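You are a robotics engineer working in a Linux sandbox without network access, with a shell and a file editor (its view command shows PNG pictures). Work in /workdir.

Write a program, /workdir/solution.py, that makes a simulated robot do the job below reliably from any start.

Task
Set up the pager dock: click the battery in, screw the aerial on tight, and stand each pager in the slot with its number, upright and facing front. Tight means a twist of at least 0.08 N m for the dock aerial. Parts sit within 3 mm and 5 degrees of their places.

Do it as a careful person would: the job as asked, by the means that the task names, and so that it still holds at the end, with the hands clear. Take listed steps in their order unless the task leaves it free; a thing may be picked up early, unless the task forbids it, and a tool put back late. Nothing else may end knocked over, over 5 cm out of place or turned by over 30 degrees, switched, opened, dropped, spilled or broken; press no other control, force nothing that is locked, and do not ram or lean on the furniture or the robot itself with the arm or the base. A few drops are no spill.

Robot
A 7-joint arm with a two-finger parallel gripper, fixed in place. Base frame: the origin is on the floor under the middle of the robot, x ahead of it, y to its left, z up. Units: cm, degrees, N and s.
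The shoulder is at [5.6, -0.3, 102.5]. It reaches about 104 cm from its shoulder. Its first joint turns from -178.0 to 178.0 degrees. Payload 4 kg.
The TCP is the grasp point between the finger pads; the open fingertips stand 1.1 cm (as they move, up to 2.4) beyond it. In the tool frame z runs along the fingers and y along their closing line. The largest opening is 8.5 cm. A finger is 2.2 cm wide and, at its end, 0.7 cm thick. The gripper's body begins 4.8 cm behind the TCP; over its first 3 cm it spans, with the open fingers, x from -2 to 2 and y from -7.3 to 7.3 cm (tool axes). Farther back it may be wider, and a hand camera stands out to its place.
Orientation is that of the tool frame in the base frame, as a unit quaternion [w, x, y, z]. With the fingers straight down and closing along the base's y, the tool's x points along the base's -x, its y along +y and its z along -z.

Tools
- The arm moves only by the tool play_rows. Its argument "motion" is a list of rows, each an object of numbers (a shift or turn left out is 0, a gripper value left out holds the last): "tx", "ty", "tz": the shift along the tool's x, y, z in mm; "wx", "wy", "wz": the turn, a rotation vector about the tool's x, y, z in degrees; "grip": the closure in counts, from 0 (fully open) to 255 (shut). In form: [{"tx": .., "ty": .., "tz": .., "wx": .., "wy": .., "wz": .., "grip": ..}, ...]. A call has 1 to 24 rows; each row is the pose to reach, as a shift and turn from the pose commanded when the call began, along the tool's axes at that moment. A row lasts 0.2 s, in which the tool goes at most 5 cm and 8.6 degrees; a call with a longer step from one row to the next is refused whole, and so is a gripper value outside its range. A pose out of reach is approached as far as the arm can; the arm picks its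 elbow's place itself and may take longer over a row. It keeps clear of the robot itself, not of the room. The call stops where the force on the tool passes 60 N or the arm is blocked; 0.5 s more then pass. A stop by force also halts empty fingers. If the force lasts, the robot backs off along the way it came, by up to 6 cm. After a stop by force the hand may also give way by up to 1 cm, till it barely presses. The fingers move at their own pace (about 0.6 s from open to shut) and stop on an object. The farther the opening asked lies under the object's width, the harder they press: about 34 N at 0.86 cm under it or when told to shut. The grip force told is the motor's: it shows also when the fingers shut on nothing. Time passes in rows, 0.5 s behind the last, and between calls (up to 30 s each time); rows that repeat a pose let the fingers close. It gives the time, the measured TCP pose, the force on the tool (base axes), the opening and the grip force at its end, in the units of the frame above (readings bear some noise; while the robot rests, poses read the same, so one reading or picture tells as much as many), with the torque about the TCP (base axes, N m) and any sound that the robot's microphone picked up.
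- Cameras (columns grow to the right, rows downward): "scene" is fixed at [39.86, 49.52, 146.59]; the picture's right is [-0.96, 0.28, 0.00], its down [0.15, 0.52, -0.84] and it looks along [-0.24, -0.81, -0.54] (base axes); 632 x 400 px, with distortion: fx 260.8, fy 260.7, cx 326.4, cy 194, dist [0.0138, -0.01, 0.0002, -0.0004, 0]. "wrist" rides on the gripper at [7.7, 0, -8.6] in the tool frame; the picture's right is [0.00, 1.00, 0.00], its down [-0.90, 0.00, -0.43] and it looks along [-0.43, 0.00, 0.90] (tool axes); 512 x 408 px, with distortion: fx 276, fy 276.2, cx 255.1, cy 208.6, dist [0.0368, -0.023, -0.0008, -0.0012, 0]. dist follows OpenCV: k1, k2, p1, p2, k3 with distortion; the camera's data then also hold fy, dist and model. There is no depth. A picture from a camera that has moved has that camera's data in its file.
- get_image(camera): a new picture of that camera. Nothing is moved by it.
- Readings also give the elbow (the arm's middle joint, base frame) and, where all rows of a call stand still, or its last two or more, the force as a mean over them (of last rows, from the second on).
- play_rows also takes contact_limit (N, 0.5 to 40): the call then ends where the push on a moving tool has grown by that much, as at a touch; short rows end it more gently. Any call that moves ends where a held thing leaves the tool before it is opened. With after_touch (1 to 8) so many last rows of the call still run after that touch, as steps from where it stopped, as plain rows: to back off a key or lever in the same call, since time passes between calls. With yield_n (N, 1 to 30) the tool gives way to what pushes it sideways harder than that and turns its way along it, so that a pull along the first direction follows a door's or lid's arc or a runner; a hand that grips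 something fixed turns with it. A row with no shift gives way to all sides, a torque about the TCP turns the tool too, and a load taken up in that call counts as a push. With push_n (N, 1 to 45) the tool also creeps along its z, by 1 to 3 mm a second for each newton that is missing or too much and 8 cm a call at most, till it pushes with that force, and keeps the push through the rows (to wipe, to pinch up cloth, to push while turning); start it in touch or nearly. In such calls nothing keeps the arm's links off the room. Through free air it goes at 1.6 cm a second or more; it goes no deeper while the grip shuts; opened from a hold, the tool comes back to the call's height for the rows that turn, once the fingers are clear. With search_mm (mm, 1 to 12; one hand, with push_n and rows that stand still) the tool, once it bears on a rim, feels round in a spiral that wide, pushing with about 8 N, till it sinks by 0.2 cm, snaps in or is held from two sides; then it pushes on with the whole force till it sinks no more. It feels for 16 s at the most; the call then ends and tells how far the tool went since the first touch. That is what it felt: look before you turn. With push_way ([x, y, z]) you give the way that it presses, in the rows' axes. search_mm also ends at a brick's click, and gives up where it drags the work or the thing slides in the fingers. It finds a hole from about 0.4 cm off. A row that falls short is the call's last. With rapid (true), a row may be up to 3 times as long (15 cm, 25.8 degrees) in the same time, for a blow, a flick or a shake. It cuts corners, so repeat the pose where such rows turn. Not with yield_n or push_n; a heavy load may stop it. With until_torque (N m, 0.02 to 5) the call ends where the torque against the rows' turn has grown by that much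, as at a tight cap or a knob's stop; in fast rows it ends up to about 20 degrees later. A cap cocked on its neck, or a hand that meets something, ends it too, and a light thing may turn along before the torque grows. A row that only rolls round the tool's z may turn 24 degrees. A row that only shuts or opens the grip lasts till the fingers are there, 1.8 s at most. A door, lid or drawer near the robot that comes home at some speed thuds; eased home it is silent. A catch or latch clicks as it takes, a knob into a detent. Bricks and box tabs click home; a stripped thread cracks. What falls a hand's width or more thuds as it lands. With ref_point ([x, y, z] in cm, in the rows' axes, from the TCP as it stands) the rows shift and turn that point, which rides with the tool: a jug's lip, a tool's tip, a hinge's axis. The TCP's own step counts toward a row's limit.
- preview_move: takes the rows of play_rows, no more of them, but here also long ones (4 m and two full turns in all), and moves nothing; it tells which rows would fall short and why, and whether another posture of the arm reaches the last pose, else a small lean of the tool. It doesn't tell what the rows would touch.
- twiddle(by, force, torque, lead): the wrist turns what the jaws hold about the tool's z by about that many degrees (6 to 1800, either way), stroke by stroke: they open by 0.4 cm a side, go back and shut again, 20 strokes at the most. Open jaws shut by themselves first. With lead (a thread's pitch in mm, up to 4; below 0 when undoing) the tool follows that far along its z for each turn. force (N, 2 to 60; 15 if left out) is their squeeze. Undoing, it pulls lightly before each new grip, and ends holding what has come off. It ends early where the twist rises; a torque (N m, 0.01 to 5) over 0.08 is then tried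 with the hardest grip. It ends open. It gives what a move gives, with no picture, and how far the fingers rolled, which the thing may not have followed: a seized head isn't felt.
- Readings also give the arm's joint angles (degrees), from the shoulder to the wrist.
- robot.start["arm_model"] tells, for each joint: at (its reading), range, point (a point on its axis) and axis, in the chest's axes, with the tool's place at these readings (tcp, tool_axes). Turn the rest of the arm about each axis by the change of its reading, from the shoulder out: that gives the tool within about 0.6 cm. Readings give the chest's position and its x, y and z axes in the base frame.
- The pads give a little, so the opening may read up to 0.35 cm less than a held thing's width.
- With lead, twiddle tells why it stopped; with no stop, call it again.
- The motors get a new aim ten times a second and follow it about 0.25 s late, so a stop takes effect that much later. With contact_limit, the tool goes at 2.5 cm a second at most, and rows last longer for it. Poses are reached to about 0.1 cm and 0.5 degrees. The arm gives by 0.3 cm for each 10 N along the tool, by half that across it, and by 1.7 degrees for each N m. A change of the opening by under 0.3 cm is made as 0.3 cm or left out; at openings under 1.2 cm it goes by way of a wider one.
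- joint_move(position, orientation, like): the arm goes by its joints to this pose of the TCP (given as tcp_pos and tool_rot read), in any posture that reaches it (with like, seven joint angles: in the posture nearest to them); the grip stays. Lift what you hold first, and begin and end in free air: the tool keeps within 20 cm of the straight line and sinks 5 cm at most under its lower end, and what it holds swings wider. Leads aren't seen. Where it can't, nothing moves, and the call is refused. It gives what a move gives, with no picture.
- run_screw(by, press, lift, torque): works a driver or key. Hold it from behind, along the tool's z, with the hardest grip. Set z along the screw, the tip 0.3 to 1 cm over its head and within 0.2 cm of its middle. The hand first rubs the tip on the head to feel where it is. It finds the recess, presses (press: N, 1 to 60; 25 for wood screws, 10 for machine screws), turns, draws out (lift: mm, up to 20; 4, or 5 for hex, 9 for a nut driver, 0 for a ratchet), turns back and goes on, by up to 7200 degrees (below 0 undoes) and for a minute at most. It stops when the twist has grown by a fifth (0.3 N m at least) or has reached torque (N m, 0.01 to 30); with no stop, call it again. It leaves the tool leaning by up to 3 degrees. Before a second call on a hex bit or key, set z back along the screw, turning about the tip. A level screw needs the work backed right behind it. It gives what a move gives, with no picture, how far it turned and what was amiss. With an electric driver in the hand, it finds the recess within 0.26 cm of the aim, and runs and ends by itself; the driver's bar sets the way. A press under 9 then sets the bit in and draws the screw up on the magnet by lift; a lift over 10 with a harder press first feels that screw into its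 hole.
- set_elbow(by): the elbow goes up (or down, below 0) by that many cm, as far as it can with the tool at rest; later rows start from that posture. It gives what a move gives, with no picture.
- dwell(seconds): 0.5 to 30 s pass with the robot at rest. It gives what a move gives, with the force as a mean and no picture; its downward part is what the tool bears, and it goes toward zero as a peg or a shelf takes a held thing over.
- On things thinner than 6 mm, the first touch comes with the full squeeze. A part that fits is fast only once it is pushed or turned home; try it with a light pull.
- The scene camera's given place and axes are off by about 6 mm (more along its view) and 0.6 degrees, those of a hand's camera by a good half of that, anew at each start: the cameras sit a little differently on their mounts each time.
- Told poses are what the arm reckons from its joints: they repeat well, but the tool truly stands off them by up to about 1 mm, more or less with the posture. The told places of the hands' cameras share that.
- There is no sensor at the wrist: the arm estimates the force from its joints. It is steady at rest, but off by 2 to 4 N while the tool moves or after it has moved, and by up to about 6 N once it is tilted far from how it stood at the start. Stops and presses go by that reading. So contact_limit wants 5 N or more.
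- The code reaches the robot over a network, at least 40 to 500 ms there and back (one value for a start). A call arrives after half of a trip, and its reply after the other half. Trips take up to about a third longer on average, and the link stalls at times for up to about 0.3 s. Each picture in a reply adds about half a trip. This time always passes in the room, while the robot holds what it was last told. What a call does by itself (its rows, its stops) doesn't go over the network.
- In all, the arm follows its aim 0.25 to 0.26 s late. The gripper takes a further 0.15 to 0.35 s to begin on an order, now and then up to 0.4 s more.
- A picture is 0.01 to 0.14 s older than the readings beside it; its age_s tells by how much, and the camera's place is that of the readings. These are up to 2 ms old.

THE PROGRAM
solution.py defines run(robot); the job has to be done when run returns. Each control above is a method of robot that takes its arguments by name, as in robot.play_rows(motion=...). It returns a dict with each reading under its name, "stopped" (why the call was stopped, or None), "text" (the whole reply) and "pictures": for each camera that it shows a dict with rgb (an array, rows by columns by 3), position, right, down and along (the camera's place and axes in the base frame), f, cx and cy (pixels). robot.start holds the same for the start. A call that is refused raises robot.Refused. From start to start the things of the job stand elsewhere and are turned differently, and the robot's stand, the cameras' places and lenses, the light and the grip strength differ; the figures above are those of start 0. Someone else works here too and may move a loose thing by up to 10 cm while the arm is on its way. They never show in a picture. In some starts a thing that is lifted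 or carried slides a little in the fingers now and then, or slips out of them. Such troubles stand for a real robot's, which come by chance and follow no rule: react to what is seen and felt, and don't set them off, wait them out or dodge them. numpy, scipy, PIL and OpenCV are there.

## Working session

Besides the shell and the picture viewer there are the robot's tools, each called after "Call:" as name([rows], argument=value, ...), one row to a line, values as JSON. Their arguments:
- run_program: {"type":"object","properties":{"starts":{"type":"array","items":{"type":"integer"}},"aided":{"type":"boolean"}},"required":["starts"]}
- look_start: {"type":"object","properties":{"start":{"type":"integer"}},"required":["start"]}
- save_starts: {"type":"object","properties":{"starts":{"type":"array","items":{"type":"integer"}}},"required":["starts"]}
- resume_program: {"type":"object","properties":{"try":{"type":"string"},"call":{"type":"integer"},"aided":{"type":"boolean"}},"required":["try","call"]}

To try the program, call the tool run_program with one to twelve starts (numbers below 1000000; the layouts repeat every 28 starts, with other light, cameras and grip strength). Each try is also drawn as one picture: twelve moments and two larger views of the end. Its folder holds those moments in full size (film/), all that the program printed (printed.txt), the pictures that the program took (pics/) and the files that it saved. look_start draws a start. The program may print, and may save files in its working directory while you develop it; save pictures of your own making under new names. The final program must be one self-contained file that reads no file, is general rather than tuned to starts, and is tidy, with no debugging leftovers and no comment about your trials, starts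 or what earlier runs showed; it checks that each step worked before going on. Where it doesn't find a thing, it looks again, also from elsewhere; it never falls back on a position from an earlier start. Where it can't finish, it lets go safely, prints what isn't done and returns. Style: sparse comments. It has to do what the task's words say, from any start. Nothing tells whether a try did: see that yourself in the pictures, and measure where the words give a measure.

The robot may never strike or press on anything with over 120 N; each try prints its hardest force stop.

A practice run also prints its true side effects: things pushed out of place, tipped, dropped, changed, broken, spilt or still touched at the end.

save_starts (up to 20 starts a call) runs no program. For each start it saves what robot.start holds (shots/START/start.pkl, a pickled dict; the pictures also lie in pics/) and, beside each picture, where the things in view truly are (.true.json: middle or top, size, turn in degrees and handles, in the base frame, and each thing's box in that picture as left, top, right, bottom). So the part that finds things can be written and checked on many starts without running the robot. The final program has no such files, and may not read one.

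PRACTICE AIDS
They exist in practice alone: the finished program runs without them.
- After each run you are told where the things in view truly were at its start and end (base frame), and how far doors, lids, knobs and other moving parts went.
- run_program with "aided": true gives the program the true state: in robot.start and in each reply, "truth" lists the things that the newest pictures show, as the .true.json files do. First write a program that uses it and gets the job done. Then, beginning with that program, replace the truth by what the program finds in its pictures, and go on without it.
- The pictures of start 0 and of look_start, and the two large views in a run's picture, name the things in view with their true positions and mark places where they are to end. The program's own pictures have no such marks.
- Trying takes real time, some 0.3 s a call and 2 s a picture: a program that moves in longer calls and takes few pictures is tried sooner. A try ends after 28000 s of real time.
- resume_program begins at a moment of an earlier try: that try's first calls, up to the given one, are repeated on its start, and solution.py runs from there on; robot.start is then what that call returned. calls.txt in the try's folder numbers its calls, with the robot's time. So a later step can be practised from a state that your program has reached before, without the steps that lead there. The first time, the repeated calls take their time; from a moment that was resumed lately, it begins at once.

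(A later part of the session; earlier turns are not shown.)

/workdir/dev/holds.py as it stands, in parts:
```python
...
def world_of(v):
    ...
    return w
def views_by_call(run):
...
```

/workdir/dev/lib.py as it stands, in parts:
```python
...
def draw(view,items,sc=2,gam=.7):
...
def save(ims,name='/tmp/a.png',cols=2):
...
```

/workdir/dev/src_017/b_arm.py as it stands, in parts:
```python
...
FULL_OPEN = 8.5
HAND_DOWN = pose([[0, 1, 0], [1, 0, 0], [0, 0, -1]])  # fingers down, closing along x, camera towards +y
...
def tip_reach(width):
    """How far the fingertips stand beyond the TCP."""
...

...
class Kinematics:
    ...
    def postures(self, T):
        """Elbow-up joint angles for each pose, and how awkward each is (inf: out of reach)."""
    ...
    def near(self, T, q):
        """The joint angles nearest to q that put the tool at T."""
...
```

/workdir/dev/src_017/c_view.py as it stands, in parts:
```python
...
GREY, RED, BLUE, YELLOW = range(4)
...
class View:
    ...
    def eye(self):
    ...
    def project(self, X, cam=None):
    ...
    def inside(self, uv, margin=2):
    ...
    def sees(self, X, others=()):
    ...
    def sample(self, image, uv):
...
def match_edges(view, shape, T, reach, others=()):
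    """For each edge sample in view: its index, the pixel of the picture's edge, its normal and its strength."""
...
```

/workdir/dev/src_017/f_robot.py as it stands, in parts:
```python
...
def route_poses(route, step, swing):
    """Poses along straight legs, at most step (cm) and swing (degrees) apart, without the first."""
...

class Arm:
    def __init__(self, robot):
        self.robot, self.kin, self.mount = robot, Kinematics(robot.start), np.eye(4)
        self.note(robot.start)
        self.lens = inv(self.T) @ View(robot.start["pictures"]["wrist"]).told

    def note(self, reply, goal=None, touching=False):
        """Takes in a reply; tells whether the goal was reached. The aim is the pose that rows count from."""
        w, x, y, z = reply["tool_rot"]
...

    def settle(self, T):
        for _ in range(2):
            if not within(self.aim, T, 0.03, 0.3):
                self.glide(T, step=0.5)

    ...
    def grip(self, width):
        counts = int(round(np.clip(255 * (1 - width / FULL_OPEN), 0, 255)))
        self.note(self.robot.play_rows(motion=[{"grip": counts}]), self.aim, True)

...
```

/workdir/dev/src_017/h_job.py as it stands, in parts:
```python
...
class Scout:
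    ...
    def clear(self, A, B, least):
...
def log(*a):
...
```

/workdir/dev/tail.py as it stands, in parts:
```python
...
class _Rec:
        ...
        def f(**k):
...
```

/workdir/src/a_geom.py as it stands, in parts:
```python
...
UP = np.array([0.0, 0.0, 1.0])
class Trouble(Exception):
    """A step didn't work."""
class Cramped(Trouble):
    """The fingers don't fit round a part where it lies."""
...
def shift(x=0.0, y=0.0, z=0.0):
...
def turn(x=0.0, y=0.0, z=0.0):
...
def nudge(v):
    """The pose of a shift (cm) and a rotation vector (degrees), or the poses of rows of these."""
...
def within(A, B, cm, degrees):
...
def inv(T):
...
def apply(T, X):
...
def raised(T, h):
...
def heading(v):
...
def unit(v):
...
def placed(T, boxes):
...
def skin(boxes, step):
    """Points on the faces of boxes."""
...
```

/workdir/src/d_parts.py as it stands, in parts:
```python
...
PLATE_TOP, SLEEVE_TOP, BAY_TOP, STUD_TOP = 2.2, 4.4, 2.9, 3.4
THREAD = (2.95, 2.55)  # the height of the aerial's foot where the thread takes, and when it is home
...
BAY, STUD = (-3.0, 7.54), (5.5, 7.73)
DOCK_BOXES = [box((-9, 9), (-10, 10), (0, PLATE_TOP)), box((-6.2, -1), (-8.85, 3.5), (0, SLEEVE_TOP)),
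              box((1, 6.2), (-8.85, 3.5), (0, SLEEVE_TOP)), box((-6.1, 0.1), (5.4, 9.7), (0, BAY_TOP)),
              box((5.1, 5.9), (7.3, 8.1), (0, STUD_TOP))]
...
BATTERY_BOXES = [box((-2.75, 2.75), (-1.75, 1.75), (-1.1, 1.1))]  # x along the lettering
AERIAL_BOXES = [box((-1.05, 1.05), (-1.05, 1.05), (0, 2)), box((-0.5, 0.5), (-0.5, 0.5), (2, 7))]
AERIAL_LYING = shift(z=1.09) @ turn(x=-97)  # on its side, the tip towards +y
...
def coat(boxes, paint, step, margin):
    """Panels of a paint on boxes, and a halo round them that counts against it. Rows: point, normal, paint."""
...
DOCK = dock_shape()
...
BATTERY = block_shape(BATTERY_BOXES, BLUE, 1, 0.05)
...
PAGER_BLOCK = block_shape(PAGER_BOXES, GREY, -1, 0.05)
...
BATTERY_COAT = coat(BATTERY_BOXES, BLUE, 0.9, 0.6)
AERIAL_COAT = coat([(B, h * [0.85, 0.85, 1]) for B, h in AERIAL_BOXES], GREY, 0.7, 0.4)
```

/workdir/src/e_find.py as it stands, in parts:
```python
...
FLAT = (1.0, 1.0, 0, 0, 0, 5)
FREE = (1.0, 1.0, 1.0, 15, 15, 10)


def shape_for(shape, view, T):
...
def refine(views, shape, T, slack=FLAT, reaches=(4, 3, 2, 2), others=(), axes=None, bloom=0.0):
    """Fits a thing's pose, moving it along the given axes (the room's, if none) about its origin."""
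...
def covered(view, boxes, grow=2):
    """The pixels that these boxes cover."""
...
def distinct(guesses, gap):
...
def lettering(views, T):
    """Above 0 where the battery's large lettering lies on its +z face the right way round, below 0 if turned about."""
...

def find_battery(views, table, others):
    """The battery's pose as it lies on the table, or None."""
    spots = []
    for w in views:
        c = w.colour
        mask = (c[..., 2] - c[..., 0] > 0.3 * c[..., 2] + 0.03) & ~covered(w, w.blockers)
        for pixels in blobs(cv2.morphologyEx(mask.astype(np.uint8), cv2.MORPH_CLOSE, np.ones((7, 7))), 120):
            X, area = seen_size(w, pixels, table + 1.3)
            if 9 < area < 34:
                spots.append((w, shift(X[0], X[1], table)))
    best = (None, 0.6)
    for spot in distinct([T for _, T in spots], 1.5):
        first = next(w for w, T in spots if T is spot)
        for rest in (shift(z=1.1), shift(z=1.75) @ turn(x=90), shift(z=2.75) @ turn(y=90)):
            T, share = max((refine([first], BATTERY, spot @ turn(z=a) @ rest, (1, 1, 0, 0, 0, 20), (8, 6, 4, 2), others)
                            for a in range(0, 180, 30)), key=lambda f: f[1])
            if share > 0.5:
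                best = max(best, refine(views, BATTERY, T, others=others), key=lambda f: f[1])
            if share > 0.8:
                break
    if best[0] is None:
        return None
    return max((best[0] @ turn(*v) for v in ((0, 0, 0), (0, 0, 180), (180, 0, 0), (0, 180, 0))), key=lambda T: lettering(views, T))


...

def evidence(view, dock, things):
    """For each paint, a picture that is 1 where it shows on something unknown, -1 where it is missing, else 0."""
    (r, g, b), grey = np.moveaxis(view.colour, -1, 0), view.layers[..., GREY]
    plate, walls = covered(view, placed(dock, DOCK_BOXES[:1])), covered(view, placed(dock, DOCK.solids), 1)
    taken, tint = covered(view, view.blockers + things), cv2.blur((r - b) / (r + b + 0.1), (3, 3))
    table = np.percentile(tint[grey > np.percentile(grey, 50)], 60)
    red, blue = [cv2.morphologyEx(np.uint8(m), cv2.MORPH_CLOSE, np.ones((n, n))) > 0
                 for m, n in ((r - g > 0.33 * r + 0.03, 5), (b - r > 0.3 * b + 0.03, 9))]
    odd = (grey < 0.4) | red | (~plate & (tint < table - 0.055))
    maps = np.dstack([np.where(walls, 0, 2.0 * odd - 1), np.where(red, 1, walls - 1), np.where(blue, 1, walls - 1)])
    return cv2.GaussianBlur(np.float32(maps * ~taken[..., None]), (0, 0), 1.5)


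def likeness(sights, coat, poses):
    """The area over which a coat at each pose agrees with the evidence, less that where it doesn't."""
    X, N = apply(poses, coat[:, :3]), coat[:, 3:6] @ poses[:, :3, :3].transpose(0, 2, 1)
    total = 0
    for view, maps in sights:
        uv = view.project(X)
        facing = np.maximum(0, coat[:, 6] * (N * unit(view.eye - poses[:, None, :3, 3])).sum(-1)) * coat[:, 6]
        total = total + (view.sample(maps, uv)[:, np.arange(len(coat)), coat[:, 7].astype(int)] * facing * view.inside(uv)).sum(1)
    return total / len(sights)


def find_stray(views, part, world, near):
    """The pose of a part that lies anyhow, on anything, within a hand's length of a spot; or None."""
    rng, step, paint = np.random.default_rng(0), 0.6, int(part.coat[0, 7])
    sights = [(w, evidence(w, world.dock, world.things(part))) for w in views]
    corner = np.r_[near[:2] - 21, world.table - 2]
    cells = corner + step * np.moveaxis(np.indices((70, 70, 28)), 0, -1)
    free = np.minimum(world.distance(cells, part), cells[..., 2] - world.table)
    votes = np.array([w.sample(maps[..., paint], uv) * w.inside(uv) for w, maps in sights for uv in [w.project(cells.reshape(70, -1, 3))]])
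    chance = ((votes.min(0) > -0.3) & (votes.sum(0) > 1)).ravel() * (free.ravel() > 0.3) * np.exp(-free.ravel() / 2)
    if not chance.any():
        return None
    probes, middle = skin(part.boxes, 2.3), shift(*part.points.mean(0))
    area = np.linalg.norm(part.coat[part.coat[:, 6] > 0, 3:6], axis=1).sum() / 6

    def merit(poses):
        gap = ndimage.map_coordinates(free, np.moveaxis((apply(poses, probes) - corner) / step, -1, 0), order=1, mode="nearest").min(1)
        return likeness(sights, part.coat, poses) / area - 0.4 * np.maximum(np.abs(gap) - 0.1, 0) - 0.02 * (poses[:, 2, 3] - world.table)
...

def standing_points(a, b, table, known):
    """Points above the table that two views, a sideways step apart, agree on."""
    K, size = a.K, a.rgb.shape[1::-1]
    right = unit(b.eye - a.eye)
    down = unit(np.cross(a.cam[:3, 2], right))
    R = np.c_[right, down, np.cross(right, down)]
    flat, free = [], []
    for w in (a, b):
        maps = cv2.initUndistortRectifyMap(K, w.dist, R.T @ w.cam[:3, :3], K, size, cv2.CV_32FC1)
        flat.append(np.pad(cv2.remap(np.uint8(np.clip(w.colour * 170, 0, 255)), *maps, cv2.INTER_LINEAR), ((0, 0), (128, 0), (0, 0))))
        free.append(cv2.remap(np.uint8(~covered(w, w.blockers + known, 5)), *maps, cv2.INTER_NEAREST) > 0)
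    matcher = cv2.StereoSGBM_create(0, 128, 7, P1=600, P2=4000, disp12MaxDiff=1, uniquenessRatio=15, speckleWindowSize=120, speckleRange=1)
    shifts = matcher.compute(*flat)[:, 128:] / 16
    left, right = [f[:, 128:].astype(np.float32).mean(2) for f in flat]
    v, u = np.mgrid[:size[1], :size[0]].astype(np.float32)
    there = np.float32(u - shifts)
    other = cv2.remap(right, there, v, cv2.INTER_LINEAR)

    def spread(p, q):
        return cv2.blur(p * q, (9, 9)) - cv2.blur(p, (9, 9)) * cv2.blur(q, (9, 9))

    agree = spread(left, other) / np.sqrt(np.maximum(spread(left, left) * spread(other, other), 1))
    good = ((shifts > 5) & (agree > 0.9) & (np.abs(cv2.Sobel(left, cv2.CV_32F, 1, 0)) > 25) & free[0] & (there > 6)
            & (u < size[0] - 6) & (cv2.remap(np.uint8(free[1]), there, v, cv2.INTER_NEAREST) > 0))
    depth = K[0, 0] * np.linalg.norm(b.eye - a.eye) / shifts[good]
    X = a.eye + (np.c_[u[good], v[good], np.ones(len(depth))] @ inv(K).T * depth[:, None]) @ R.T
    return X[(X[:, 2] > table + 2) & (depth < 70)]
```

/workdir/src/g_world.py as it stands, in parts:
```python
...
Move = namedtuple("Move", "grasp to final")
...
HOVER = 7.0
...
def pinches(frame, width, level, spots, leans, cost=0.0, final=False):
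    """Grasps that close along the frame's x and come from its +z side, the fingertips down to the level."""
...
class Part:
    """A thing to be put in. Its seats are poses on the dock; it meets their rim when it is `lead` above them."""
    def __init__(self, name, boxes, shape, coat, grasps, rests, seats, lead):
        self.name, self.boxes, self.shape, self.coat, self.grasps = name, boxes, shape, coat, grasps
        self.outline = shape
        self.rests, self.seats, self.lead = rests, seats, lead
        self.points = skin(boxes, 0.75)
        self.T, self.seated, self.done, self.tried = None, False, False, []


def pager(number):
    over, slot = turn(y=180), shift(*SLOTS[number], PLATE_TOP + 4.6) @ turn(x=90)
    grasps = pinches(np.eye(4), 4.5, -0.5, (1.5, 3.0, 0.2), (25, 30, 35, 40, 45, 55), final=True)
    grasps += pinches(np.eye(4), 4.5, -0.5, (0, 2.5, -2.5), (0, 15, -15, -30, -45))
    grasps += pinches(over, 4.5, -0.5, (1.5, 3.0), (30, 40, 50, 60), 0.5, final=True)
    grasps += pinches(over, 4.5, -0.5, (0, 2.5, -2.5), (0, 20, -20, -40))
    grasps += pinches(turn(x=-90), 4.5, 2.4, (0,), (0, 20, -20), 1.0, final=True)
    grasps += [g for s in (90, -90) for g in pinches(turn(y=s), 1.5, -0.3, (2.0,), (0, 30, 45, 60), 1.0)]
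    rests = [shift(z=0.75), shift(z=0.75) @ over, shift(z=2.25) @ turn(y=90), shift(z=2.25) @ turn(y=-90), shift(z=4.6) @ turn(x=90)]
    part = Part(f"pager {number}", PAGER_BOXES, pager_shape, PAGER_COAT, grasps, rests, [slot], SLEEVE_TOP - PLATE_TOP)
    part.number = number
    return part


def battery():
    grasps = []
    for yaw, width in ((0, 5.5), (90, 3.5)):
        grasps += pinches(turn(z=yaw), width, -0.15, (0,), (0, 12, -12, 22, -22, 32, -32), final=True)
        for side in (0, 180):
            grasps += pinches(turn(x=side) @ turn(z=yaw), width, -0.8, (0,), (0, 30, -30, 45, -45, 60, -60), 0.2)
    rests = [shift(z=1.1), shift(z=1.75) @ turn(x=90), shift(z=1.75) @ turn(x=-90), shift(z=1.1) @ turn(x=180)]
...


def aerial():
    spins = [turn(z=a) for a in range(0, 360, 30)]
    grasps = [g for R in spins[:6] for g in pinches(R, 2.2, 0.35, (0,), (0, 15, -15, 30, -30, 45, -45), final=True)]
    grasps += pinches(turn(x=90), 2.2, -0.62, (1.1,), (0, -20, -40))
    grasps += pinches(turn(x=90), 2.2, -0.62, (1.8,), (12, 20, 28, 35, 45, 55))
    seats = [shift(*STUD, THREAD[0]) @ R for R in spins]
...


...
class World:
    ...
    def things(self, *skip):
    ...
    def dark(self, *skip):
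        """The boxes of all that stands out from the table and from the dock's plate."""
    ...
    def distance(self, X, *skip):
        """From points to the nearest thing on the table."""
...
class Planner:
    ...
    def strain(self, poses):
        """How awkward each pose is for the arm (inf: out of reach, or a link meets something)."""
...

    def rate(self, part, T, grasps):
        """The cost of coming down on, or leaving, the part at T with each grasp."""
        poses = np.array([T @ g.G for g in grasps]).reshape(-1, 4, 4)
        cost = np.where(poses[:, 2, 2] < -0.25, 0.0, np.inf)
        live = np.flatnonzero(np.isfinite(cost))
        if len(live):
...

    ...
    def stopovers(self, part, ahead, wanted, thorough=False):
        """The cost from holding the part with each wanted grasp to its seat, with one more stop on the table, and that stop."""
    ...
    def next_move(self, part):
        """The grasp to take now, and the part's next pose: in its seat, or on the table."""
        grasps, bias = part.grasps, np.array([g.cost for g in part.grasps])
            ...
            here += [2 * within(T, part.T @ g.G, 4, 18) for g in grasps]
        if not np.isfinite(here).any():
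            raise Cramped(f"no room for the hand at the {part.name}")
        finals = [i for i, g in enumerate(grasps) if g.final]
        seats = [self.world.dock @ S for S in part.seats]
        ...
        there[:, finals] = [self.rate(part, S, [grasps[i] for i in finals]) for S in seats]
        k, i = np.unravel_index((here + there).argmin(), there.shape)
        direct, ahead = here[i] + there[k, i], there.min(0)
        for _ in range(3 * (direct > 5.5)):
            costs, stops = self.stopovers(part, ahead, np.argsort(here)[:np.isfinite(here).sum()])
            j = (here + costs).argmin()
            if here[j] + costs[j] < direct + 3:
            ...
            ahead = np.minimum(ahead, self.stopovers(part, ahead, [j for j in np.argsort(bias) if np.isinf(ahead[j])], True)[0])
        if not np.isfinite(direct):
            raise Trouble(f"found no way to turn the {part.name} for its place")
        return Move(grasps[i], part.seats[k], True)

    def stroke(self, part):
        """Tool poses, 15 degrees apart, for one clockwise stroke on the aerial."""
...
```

View /tmp/a.png

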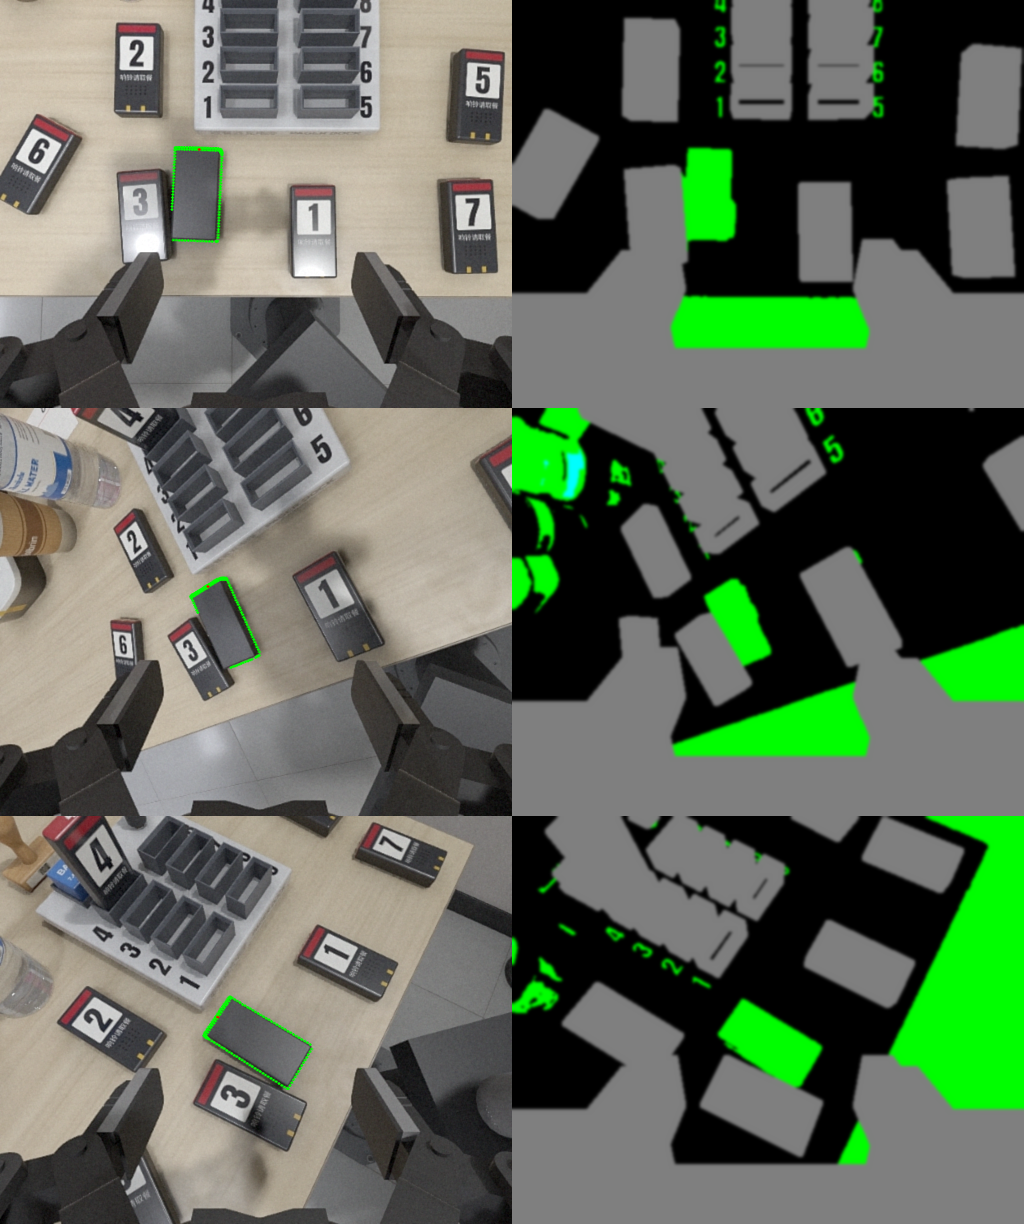

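```bash
cd /workdir && cat > /tmp/t.py <<'E'
exec(open('/workdir/dev/holds.py').read().split("if __name__")[0])
V=views_by_call('017_start25'); w=world_of(V[352]); p=w.pagers[8]; p.T=None
T0=shift(40.55,-15.22,w.table+.75)@turn(z=43)@turn(x=180)
T0,s=refine([V[k] for k in (334,346,349)],PAGER_BLOCK,T0,others=w.dark(p)); print(T0[:3,3],s)
ks=[k for k in V if 330<k<570 and V[k].sees(T0[None,:3,3]).all()]
for k in ks:
    v=V[k]; print(k,np.round(apply(inv(T0),v.eye)),[round(refine([v],sh,T0,(1,1,0,0,0,5),(8,5,3,2),w.dark(p))[1],2) for sh in (pager_shape,PAGER_BLOCK)],end=' | ')
ims=[]
for k in sorted(ks,key=lambda k:np.linalg.norm(V[k].eye-T0[:3,3]))[:3]+[max(ks,key=lambda k:unit(apply(inv(T0),V[k].eye))[1])]:
    v=V[k]; sh=shape_for(p.shape,v,T0); i,uv,nn,st=match_edges(v,sh,T0,2,w.dark(p)); c=np.int32(v.project(T0[:3,3])*2)
    im=draw(v,[(uv[st>.05],(0,255,0)),(uv[st<=.05],(0,128,255))],2,.7); im=np.pad(im,((250,250),(250,250),(0,0)))[c[1]:c[1]+500,c[0]:c[0]+500]; ims.append(im)
save(ims)
E
python /tmp/t.py
```

```text
[ 40.62 -15.16  91.63] 0.6509718298912048
334 [ -6.  -2. -28.] [0.55, 0.75] | 346 [-17.  -2. -26.] [0.69, 0.97] | 349 [  4.  -3. -26.] [0.71, 0.91] | 358 [ -0.  -7. -27.] [0.76, 0.95] | 361 [  0.  11. -27.] [0.69, 0.8] | 377 [-18.  -7. -27.] [0.63, 0.89] | 389 [ 26. -12. -25.] [0.56, 0.82] | 395 [  9. -11. -25.] [0.58, 0.83] | 401 [-28. -10. -24.] [0.71, 1.0] | 414 [  7.  12. -13.] [0.5, 0.6] | 416 [ 7. 12. -8.] [0.41, 0.48] | 422 [ -7.   5. -26.] [0.71, 0.97] | 425 [-16.   8. -25.] [0.63, 0.65] | 431 [ -7.  12. -28.] [0.57, 0.83] | 434 [  5.  -8. -28.] [0.71, 0.85] | 437 [ -6.  -8. -26.] [0.68, 0.81] | 449 [ -7.   5. -26.] [0.79, 0.9] | 452 [-16.   8. -25.] [0.61, 0.65] | 458 [ -7.  12. -28.] [0.58, 0.84] | 461 [  5.  -9. -28.] [0.74, 0.93] | 464 [ -6.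  -8. -26.] [0.64, 0.82] | 468 [  7.  12. -13.] [0.59, 0.59] | 470 [ 7. 12. -8.] [0.44, 0.49] | 476 [ -7.   5. -26.] [0.73, 1.0] | 479 [-16.   8. -25.] [0.63, 0.63] | 485 [ -7.  12. -28.] [0.64, 0.83] | 488 [  5.  -8. -28.] [0.71, 0.85] | 491 [ -6.  -8. -26.] [0.64, 0.72] | 503 [ -7.   5. -26.] [0.83, 0.94] | 506 [-16.   7. -25.] [0.58, 0.67] | 512 [ -7.  12. -28.] [0.57, 0.84] | 515 [  5.  -8. -28.] [0.71, 0.83] | 518 [ -6.  -8. -26.] [0.66, 0.82] | 522 [  6.   5. -18.] [0.71, 0.68] | 524 [  6.   5. -13.] [0.52, 0.6] | 529 [ -7.   5. -26.] [0.81, 0.97] | 532 [-16.   8. -25.] [0.63, 0.65] | 538 [ -7.  12. -28.] [0.57, 0.83] | 541 [  5.  -8. -28.] [0.72, 0.87] | 544 [ -6.  -8. -26.] [0.67, 0.82] | 547 [  4. -10. -17.] [0.61, 0.74] | 555 [ -7.   5. -26.] [0.84, 0.92] | 558 [-16.   8. -25.] [0.6, 0.69] | 564 [ -7.  12. -28.] [0.59, 0.82] | 567 [  5.  -8. -28.] [0.72, 0.85] | 
```

View /tmp/a.png

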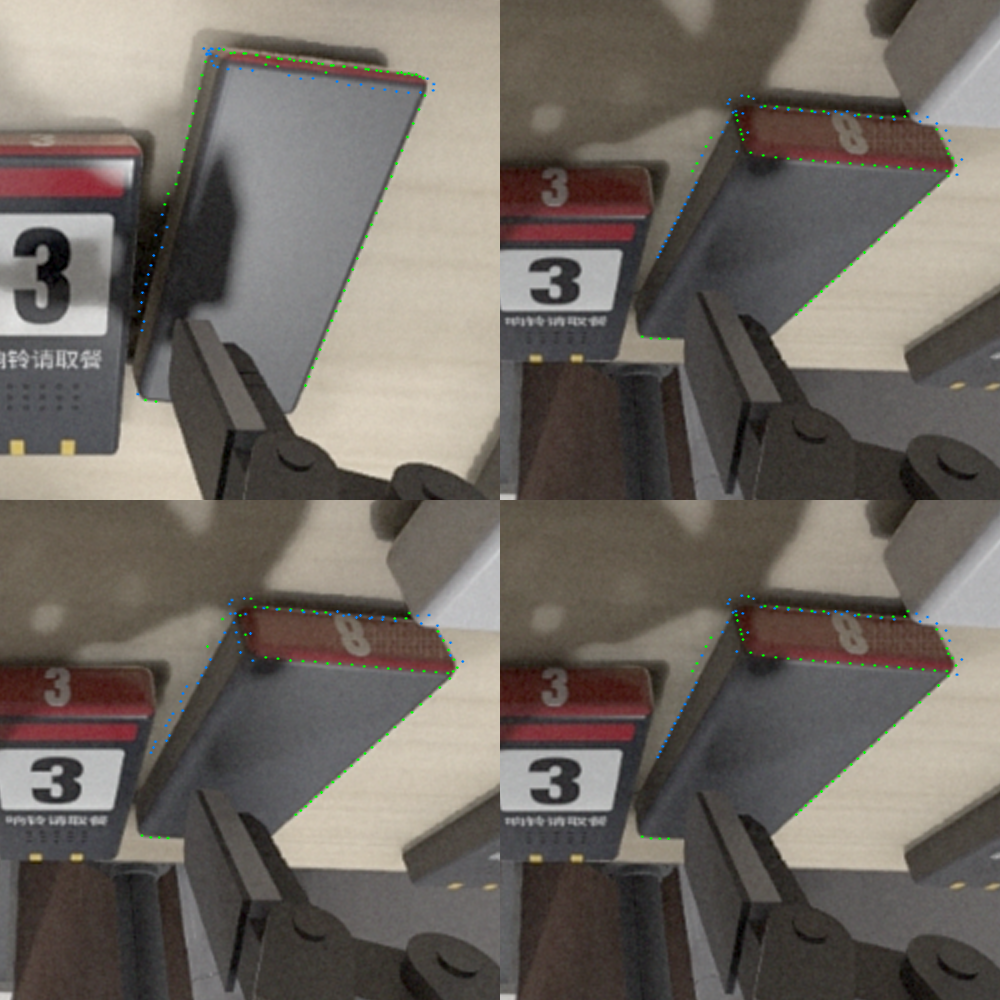

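```bash
cd /workdir && python - <<'E'
p='src/e_find.py'; s=open(p).read()
a=s.index('def evidence('); b=s.index('def standing_points')
new='''def evidence(view, dock, things):
    """For each paint, a picture that is 1 where it shows on something unknown, -1 where it is missing, else 0."""
    (r, g, b), grey = np.moveaxis(view.colour, -1, 0), view.layers[..., GREY]
    plate, walls = covered(view, placed(dock, DOCK_BOXES[:1])), covered(view, placed(dock, DOCK.solids), 1)
    taken, tint = covered(view, view.blockers + things), cv2.blur((r - b) / (r + b + 0.1), (3, 3))
    red, blue = [cv2.morphologyEx(np.uint8(m), cv2.MORPH_CLOSE, np.ones((n, n))) > 0
                 for m, n in ((r - g > 0.25 * r + 0.03, 5), (b - r > 0.3 * b + 0.03, 9))]
    odd = (grey < 0.38) | red | (~plate & (tint < np.percentile(tint[grey > np.median(grey)], 70) - 0.055))
    table = np.zeros(grey.shape, np.uint8)
    bare = cv2.findNonZero(cv2.morphologyEx(np.uint8(~odd & ~taken | plate), cv2.MORPH_OPEN, np.ones((9, 9))))
    if bare is not None:
        cv2.fillConvexPoly(table, cv2.convexHull(bare), 1)
    maps = np.dstack([np.where(walls, 0, 2.0 * odd - 1) * table, np.where(red, 1, walls - 1), np.where(blue, 1, walls - 1)])
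    return cv2.GaussianBlur(np.float32(maps * ~taken[..., None]), (0, 0), 1.5)


def likeness(sights, coat, poses):
    """How much of a coat at each pose agrees with the evidence, less what doesn't; about 1.5 at best."""
    X, N = apply(poses, coat[:, :3]), coat[:, 3:6] @ poses[:, :3, :3].transpose(0, 2, 1)
    total = 0
    for view, maps in sights:
        uv = view.project(X)
        facing = np.maximum(0, coat[:, 6] * (N * unit(view.eye - poses[:, None, :3, 3])).sum(-1)) * coat[:, 6]
        total = total + (view.sample(maps, uv)[:, np.arange(len(coat)), coat[:, 7].astype(int)] * facing * view.inside(uv)).sum(1)
    return total / len(sights) / (np.linalg.norm(coat[coat[:, 6] > 0, 3:6], axis=1).sum() / 6)


def stirred(poses, steps, pivot):
    """Poses shifted and turned along the room's axes, about a point of their own."""
    T, D = poses @ shift(*pivot), nudge(steps)
    D[..., :3, :3], D[..., :3, 3] = D[..., :3, :3] @ T[..., :3, :3], D[..., :3, 3] + T[..., :3, 3]
    return D @ shift(*-pivot)


def climb(merit, spots, rests, pivot, rng):
    """The best poses that a random search finds, beginning with the pivot on each spot."""
    n = len(spots)
    poses = stirred(np.array(rests)[rng.integers(len(rests), size=n)], np.eye(6)[5] * rng.uniform(0, 360, (n, 1)), pivot)
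    tilts = rng.normal(size=(n, 3)) * rng.choice([0, 30], (n, 1))
    poses = stirred(poses, np.c_[spots - apply(poses, [pivot])[:, 0], tilts], pivot)
    merits, flips = merit(poses), np.array([shift(*pivot) @ F @ shift(*-pivot) for F in FLIPS])
    for count, size in zip(np.geomspace(40, 6, 20).astype(int), np.geomspace(1, 0.12, 20)):
        poses = poses[np.argsort(-merits)[:count], None]
        steps = rng.normal(size=(count, 28, 6)) * (rng.random((count, 28, 6)) < 0.5) * size * [1, 1, 1, 15, 15, 15]
        trials = np.concatenate([poses @ flips, stirred(poses, steps, pivot)], 1)
        merits = merit(trials.reshape(-1, 4, 4)).reshape(count, -1)
        poses, merits = trials[np.arange(count), merits.argmax(1)], merits.max(1)
    return poses[np.argsort(-merits)]


def find_stray(views, part, world, near):
    """The pose of a part that lies anyhow and on anything, within 20 cm of a spot; or None."""
    rng, step, pivot = np.random.default_rng(0), 0.6, part.points.mean(0)
    sights = [(w, evidence(w, world.dock, world.things(part))) for w in views]
    corner = np.r_[near[:2] - 21, world.table - 2]
    cells = corner + step * np.moveaxis(np.indices((70, 70, 28)), 0, -1)
    free = np.minimum(world.distance(cells, part), cells[..., 2] - world.table)
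    votes = np.array([w.sample(maps[..., int(part.coat[0, 7])], uv) * w.inside(uv)
                      for w, maps in sights for uv in [w.project(cells.reshape(70, -1, 3))]]).reshape(len(views), -1)
    chance = (votes.min(0) > -0.3) * (votes.sum(0) > 1) * (free.ravel() > 0.3) * np.exp(-free.ravel() / 2)
    if not chance.any():
        return None
    probes, dark = skin(part.boxes, 2.3), world.dark(part)

    def merit(poses):
        at = np.moveaxis((apply(poses, probes) - corner) / step, -1, 0)
        gap = ndimage.map_coordinates(free, at, order=1, mode="nearest").min(1)
        return likeness(sights, part.coat, poses) - 0.4 * np.maximum(np.abs(gap) - 0.15, 0) - 0.02 * (poses[:, 2, 3] - world.table)

    fits = []
    spots = cells.reshape(-1, 3)[rng.choice(chance.size, 3000, p=chance / chance.sum())]
    for T in distinct(climb(merit, spots, part.rests, pivot, rng), 0.5)[:3]:
        T, share = refine(views, part.shape, T, FREE, (6, 4, 3, 2, 2), dark)
        T = part.orient(views, T)
        rest = max(part.rests, key=lambda R: R[2, :3] @ T[2, :3])
        swing = Rotation.align_vectors([UP], [T[:3, :3] @ rest[2, :3]])[0].as_rotvec(degrees=True)
        level = stirred(T, np.r_[0, 0, 0, swing], pivot)
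        level, agree = refine(views, part.shape, raised(level, world.table + rest[2, 3] - level[2, 3]), others=dark)
        fits += [(S, merit(S[None])[0], share, bonus) for S, share, bonus in ((T, share, 0), (level, agree, 0.15))]
    T, like, share, _ = max(fits, key=lambda f: sum(f[1:]))
    log("stray", part.name, np.round([f[1:3] for f in fits], 2).tolist())
    return T if like > 0.25 and like + share > 1.1 else None


'''
s=s[:a]+new+s[b:]
s=s.replace('''FREE = (1.0, 1.0, 1.0, 15, 15, 10)
''','''FREE = (1.0, 1.0, 1.0, 15, 15, 10)
FLIPS = [np.eye(4), turn(x=180), turn(y=180), turn(z=180)]
''')
s=s.replace('''    return max((best[0] @ turn(*v) for v in ((0, 0, 0), (0, 0, 180), (180, 0, 0), (0, 180, 0))), key=lambda T: lettering(views, T))
''','''    return by_lettering(views, best[0])
''')
s=s.replace('''def find_battery(''','''def by_lettering(views, T):
    return max((T @ F for F in FLIPS), key=lambda T: lettering(views, T))


def find_battery(''')
open(p,'w').write(s)

p='src/g_world.py'; s=open(p).read()
s=s.replace('''        self.outline = shape
''','')
s=s.replace('''        self.T, self.seated, self.done, self.tried = None, False, False, []
''','''        self.T, self.seated, self.done, self.tried = None, False, False, []
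        self.number, self.orient = None, lambda views, T: T  # orient: chooses among poses of the same outline
''')
s=s.replace('''    return Part("battery", BATTERY_BOXES, BATTERY, BATTERY_COAT, grasps, rests, [shift(*BAY, PLATE_TOP + 1.1)], BAY_TOP - PLATE_TOP)
''','''    part = Part("battery", BATTERY_BOXES, BATTERY, BATTERY_COAT, grasps, rests, [shift(*BAY, PLATE_TOP + 1.1)], BAY_TOP - PLATE_TOP)
    part.orient = by_lettering
    return part
''')
s=s.replace('''    return Part("aerial", AERIAL_BOXES, aerial_shape, AERIAL_COAT, grasps, [np.eye(4), AERIAL_LYING], seats, STUD_TOP - THREAD[0])
''','''    part = Part("aerial", AERIAL_BOXES, aerial_shape, AERIAL_COAT, grasps, [np.eye(4), AERIAL_LYING], seats, STUD_TOP - THREAD[0])
    part.orient = lambda views, T: T @ turn(z=heading(T[2]) + 90)
    return part
''')
s=s.replace('''(0, 2.5, -2.5), (0, 15, -15, -30, -45))''','''(0, 2.5, -2.5, 3.8, -3.8), (0, 15, -15, -30, -45))''')
s=s.replace('''(0, 2.5, -2.5), (0, 20, -20, -40))''','''(0, 2.5, -2.5, 3.8, -3.8), (0, 20, -20, -40))''')
s=s.replace('''    grasps += [g for s in (90, -90) for g in pinches(turn(y=s)''','''    grasps += pinches(turn(x=90), 4.5, 2.4, (0,), (0, 25, -25), 1.0)
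    grasps += [g for s in (90, -90) for g in pinches(turn(y=s)''')
s=s.replace('''    def rate(self, part, T, grasps):''','''    def passage(self, starts, ends):
        """The cost, beyond their own strain, of going from each of the poses to its end."""
        (p, a), (q, b) = self.kin.postures(starts), self.kin.postures(ends)
        a, b = [np.minimum(c, 99) - np.minimum(c, 99).min(1, keepdims=True) for c in (a, b)]
        p, q = p[:, :, None], q[:, None]
        way = (np.abs(p - q).max(-1) / 140) ** 2 + 3 * (p[..., 5] * q[..., 5] < 0)
        return np.minimum((a[:, :, None] + b[:, None] + way).min((1, 2)), 4)

    def rate(self, part, T, grasps):''')
s=s.replace('''        k, i = np.unravel_index((here + there).argmin(), there.shape)
        direct, ahead = here[i] + there[k, i], there.min(0)
''','''        K, I = np.unravel_index(np.argsort((here + there).ravel())[:120], there.shape)
        held = np.array([g.G for g in grasps])
        costs = (here + there)[K, I] + self.passage(part.T @ held[I], np.array(seats)[K] @ held[I])
        k, i, direct, ahead = K[costs.argmin()], I[costs.argmin()], costs.min(), there.min(0)
''')
s=s.replace('''        for _ in range(3 * (direct > 5.5)):
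            costs, stops = self.stopovers(part, ahead, np.argsort(here)[:np.isfinite(here).sum()])
''','''        for _ in range(3 * (direct > 6)):
            costs, stops = self.stopovers(part, ahead, np.argsort(here)[:np.isfinite(here).sum()])
            for j in np.flatnonzero(np.isfinite(costs)):
                costs[j] += self.passage(part.T @ held[j], stops[j] @ held[j])[0]
''')
s=s.replace('''    def stroke(self, part):''','''    def drag(self, part):
        """Tool poses between which the shut fingertips, bearing on a hemmed-in part, draw it clear."""
        world, X = self.world, apply(part.T, part.points)
        middle = X.mean(0)
        top = np.r_[middle[:2], X[np.linalg.norm((X - middle)[:, :2], axis=1) < 1, 2].max()]
        tools = np.array([shift(*top) @ turn(z=a) @ turn(x=lean) @ HAND_DOWN @ shift(z=-tip_reach(0) - lean / 50)
                          for lean in (0, 20) for a in range(0, 360, 30)])
        least, ways = min(world.distance(X, part).min(), 0.2) - 0.15, []
        for angle, length in itertools.product(range(0, 360, 20), (2.5, 4, 6)):
            way = length * turn(z=angle)[:3, 0]
            room = world.distance(X + np.linspace(0, 1, 9)[:, None, None] * way, part).min(1)
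            if room.min() > least and cv2.pointPolygonTest(world.top, tuple((middle + way)[:2]), True) > 0:
                ways.append((length / 6 - min(room[-1], 2), shift(*way)))
        for _, D in sorted(ways, key=lambda f: f[0])[:12]:
            cost = sum(np.where(world.room(T, 0, part) > 0, self.strain(T), np.inf) for T in (raised(tools, HOVER), tools, D @ tools))
            if np.isfinite(cost).any() and np.isfinite(self.rate(part, D @ part.T, part.grasps)).any():
                return tools[cost.argmin()], D @ tools[cost.argmin()]
        raise Cramped(f"no room for the hand at the {part.name}")

    def stroke(self, part):''')
s=s.replace('''        if not np.isfinite(here).any():
            raise Cramped(f"no room for the hand at the {part.name}")
''','''        if not np.isfinite(here).any():
            return None
''').replace('''        """The grasp to take now, and the part's next pose: in its seat, or on the table."""''','''        """The grasp to take now, and the part's next pose: in its seat, or on the table. None if it is hemmed in."""''')
s=s.replace('''        if not np.isfinite(direct):
            raise Trouble(f"found no way to turn the {part.name} for its place")
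        return Move(grasps[i], part.seats[k], True)''','''        return Move(grasps[i], part.seats[k], True) if np.isfinite(direct) else None''')
open(p,'w').write(s)

p='src/f_robot.py'; s=open(p).read()
s=s.replace('''    def settle(self, T):''','''    def steer(self, *route, width=None):
        """Rows round something fixed, which may hold the tool off its aim."""
        poses = route_poses([self.aim, *route], 2, 8) or [self.aim]
        rows = [dict(row, **({} if width is None else {"grip": counts(width)})) for row in self.rows(poses)]
        self.note(self.robot.play_rows(motion=rows))
        if self.reply["stopped"] or not within(self.T, poses[-1], 1.0, 4):
            raise Trouble("the hand can't follow its way")
        self.aim = poses[-1]

    def settle(self, T):''')
s=s.replace('''        counts = int(round(np.clip(255 * (1 - width / FULL_OPEN), 0, 255)))
        self.note(self.robot.play_rows(motion=[{"grip": counts}]), self.aim, True)''','''        self.note(self.robot.play_rows(motion=[{"grip": counts(width)}]), self.aim, True)''')
s=s.replace('''class Arm:''','''def counts(width):
    return int(round(np.clip(255 * (1 - width / FULL_OPEN), 0, 255)))


class Arm:''')
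open(p,'w').write(s)
E
sed -i 's/rows = \[dict(row, \*\*({} if width is None else {"grip": counts(width)})) for row in self.rows(poses)\]/rows = self.rows(poses) if width is None else [{"grip": counts(width)}]/' src/f_robot.py; grep -n "def steer" -A10 src/f_robot.py
```

```text
74:    def steer(self, *route, width=None):
75-        """Rows round something fixed, which may hold the tool off its aim."""
76-        poses = route_poses([self.aim, *route], 2, 8) or [self.aim]
77-        rows = self.rows(poses) if width is None else [{"grip": counts(width)}]
78-        self.note(self.robot.play_rows(motion=rows))
79-        if self.reply["stopped"] or not within(self.T, poses[-1], 1.0, 4):
80-            raise Trouble("the hand can't follow its way")
81-        self.aim = poses[-1]
82-
83-    def settle(self, T):
84-        for _ in range(2):
```

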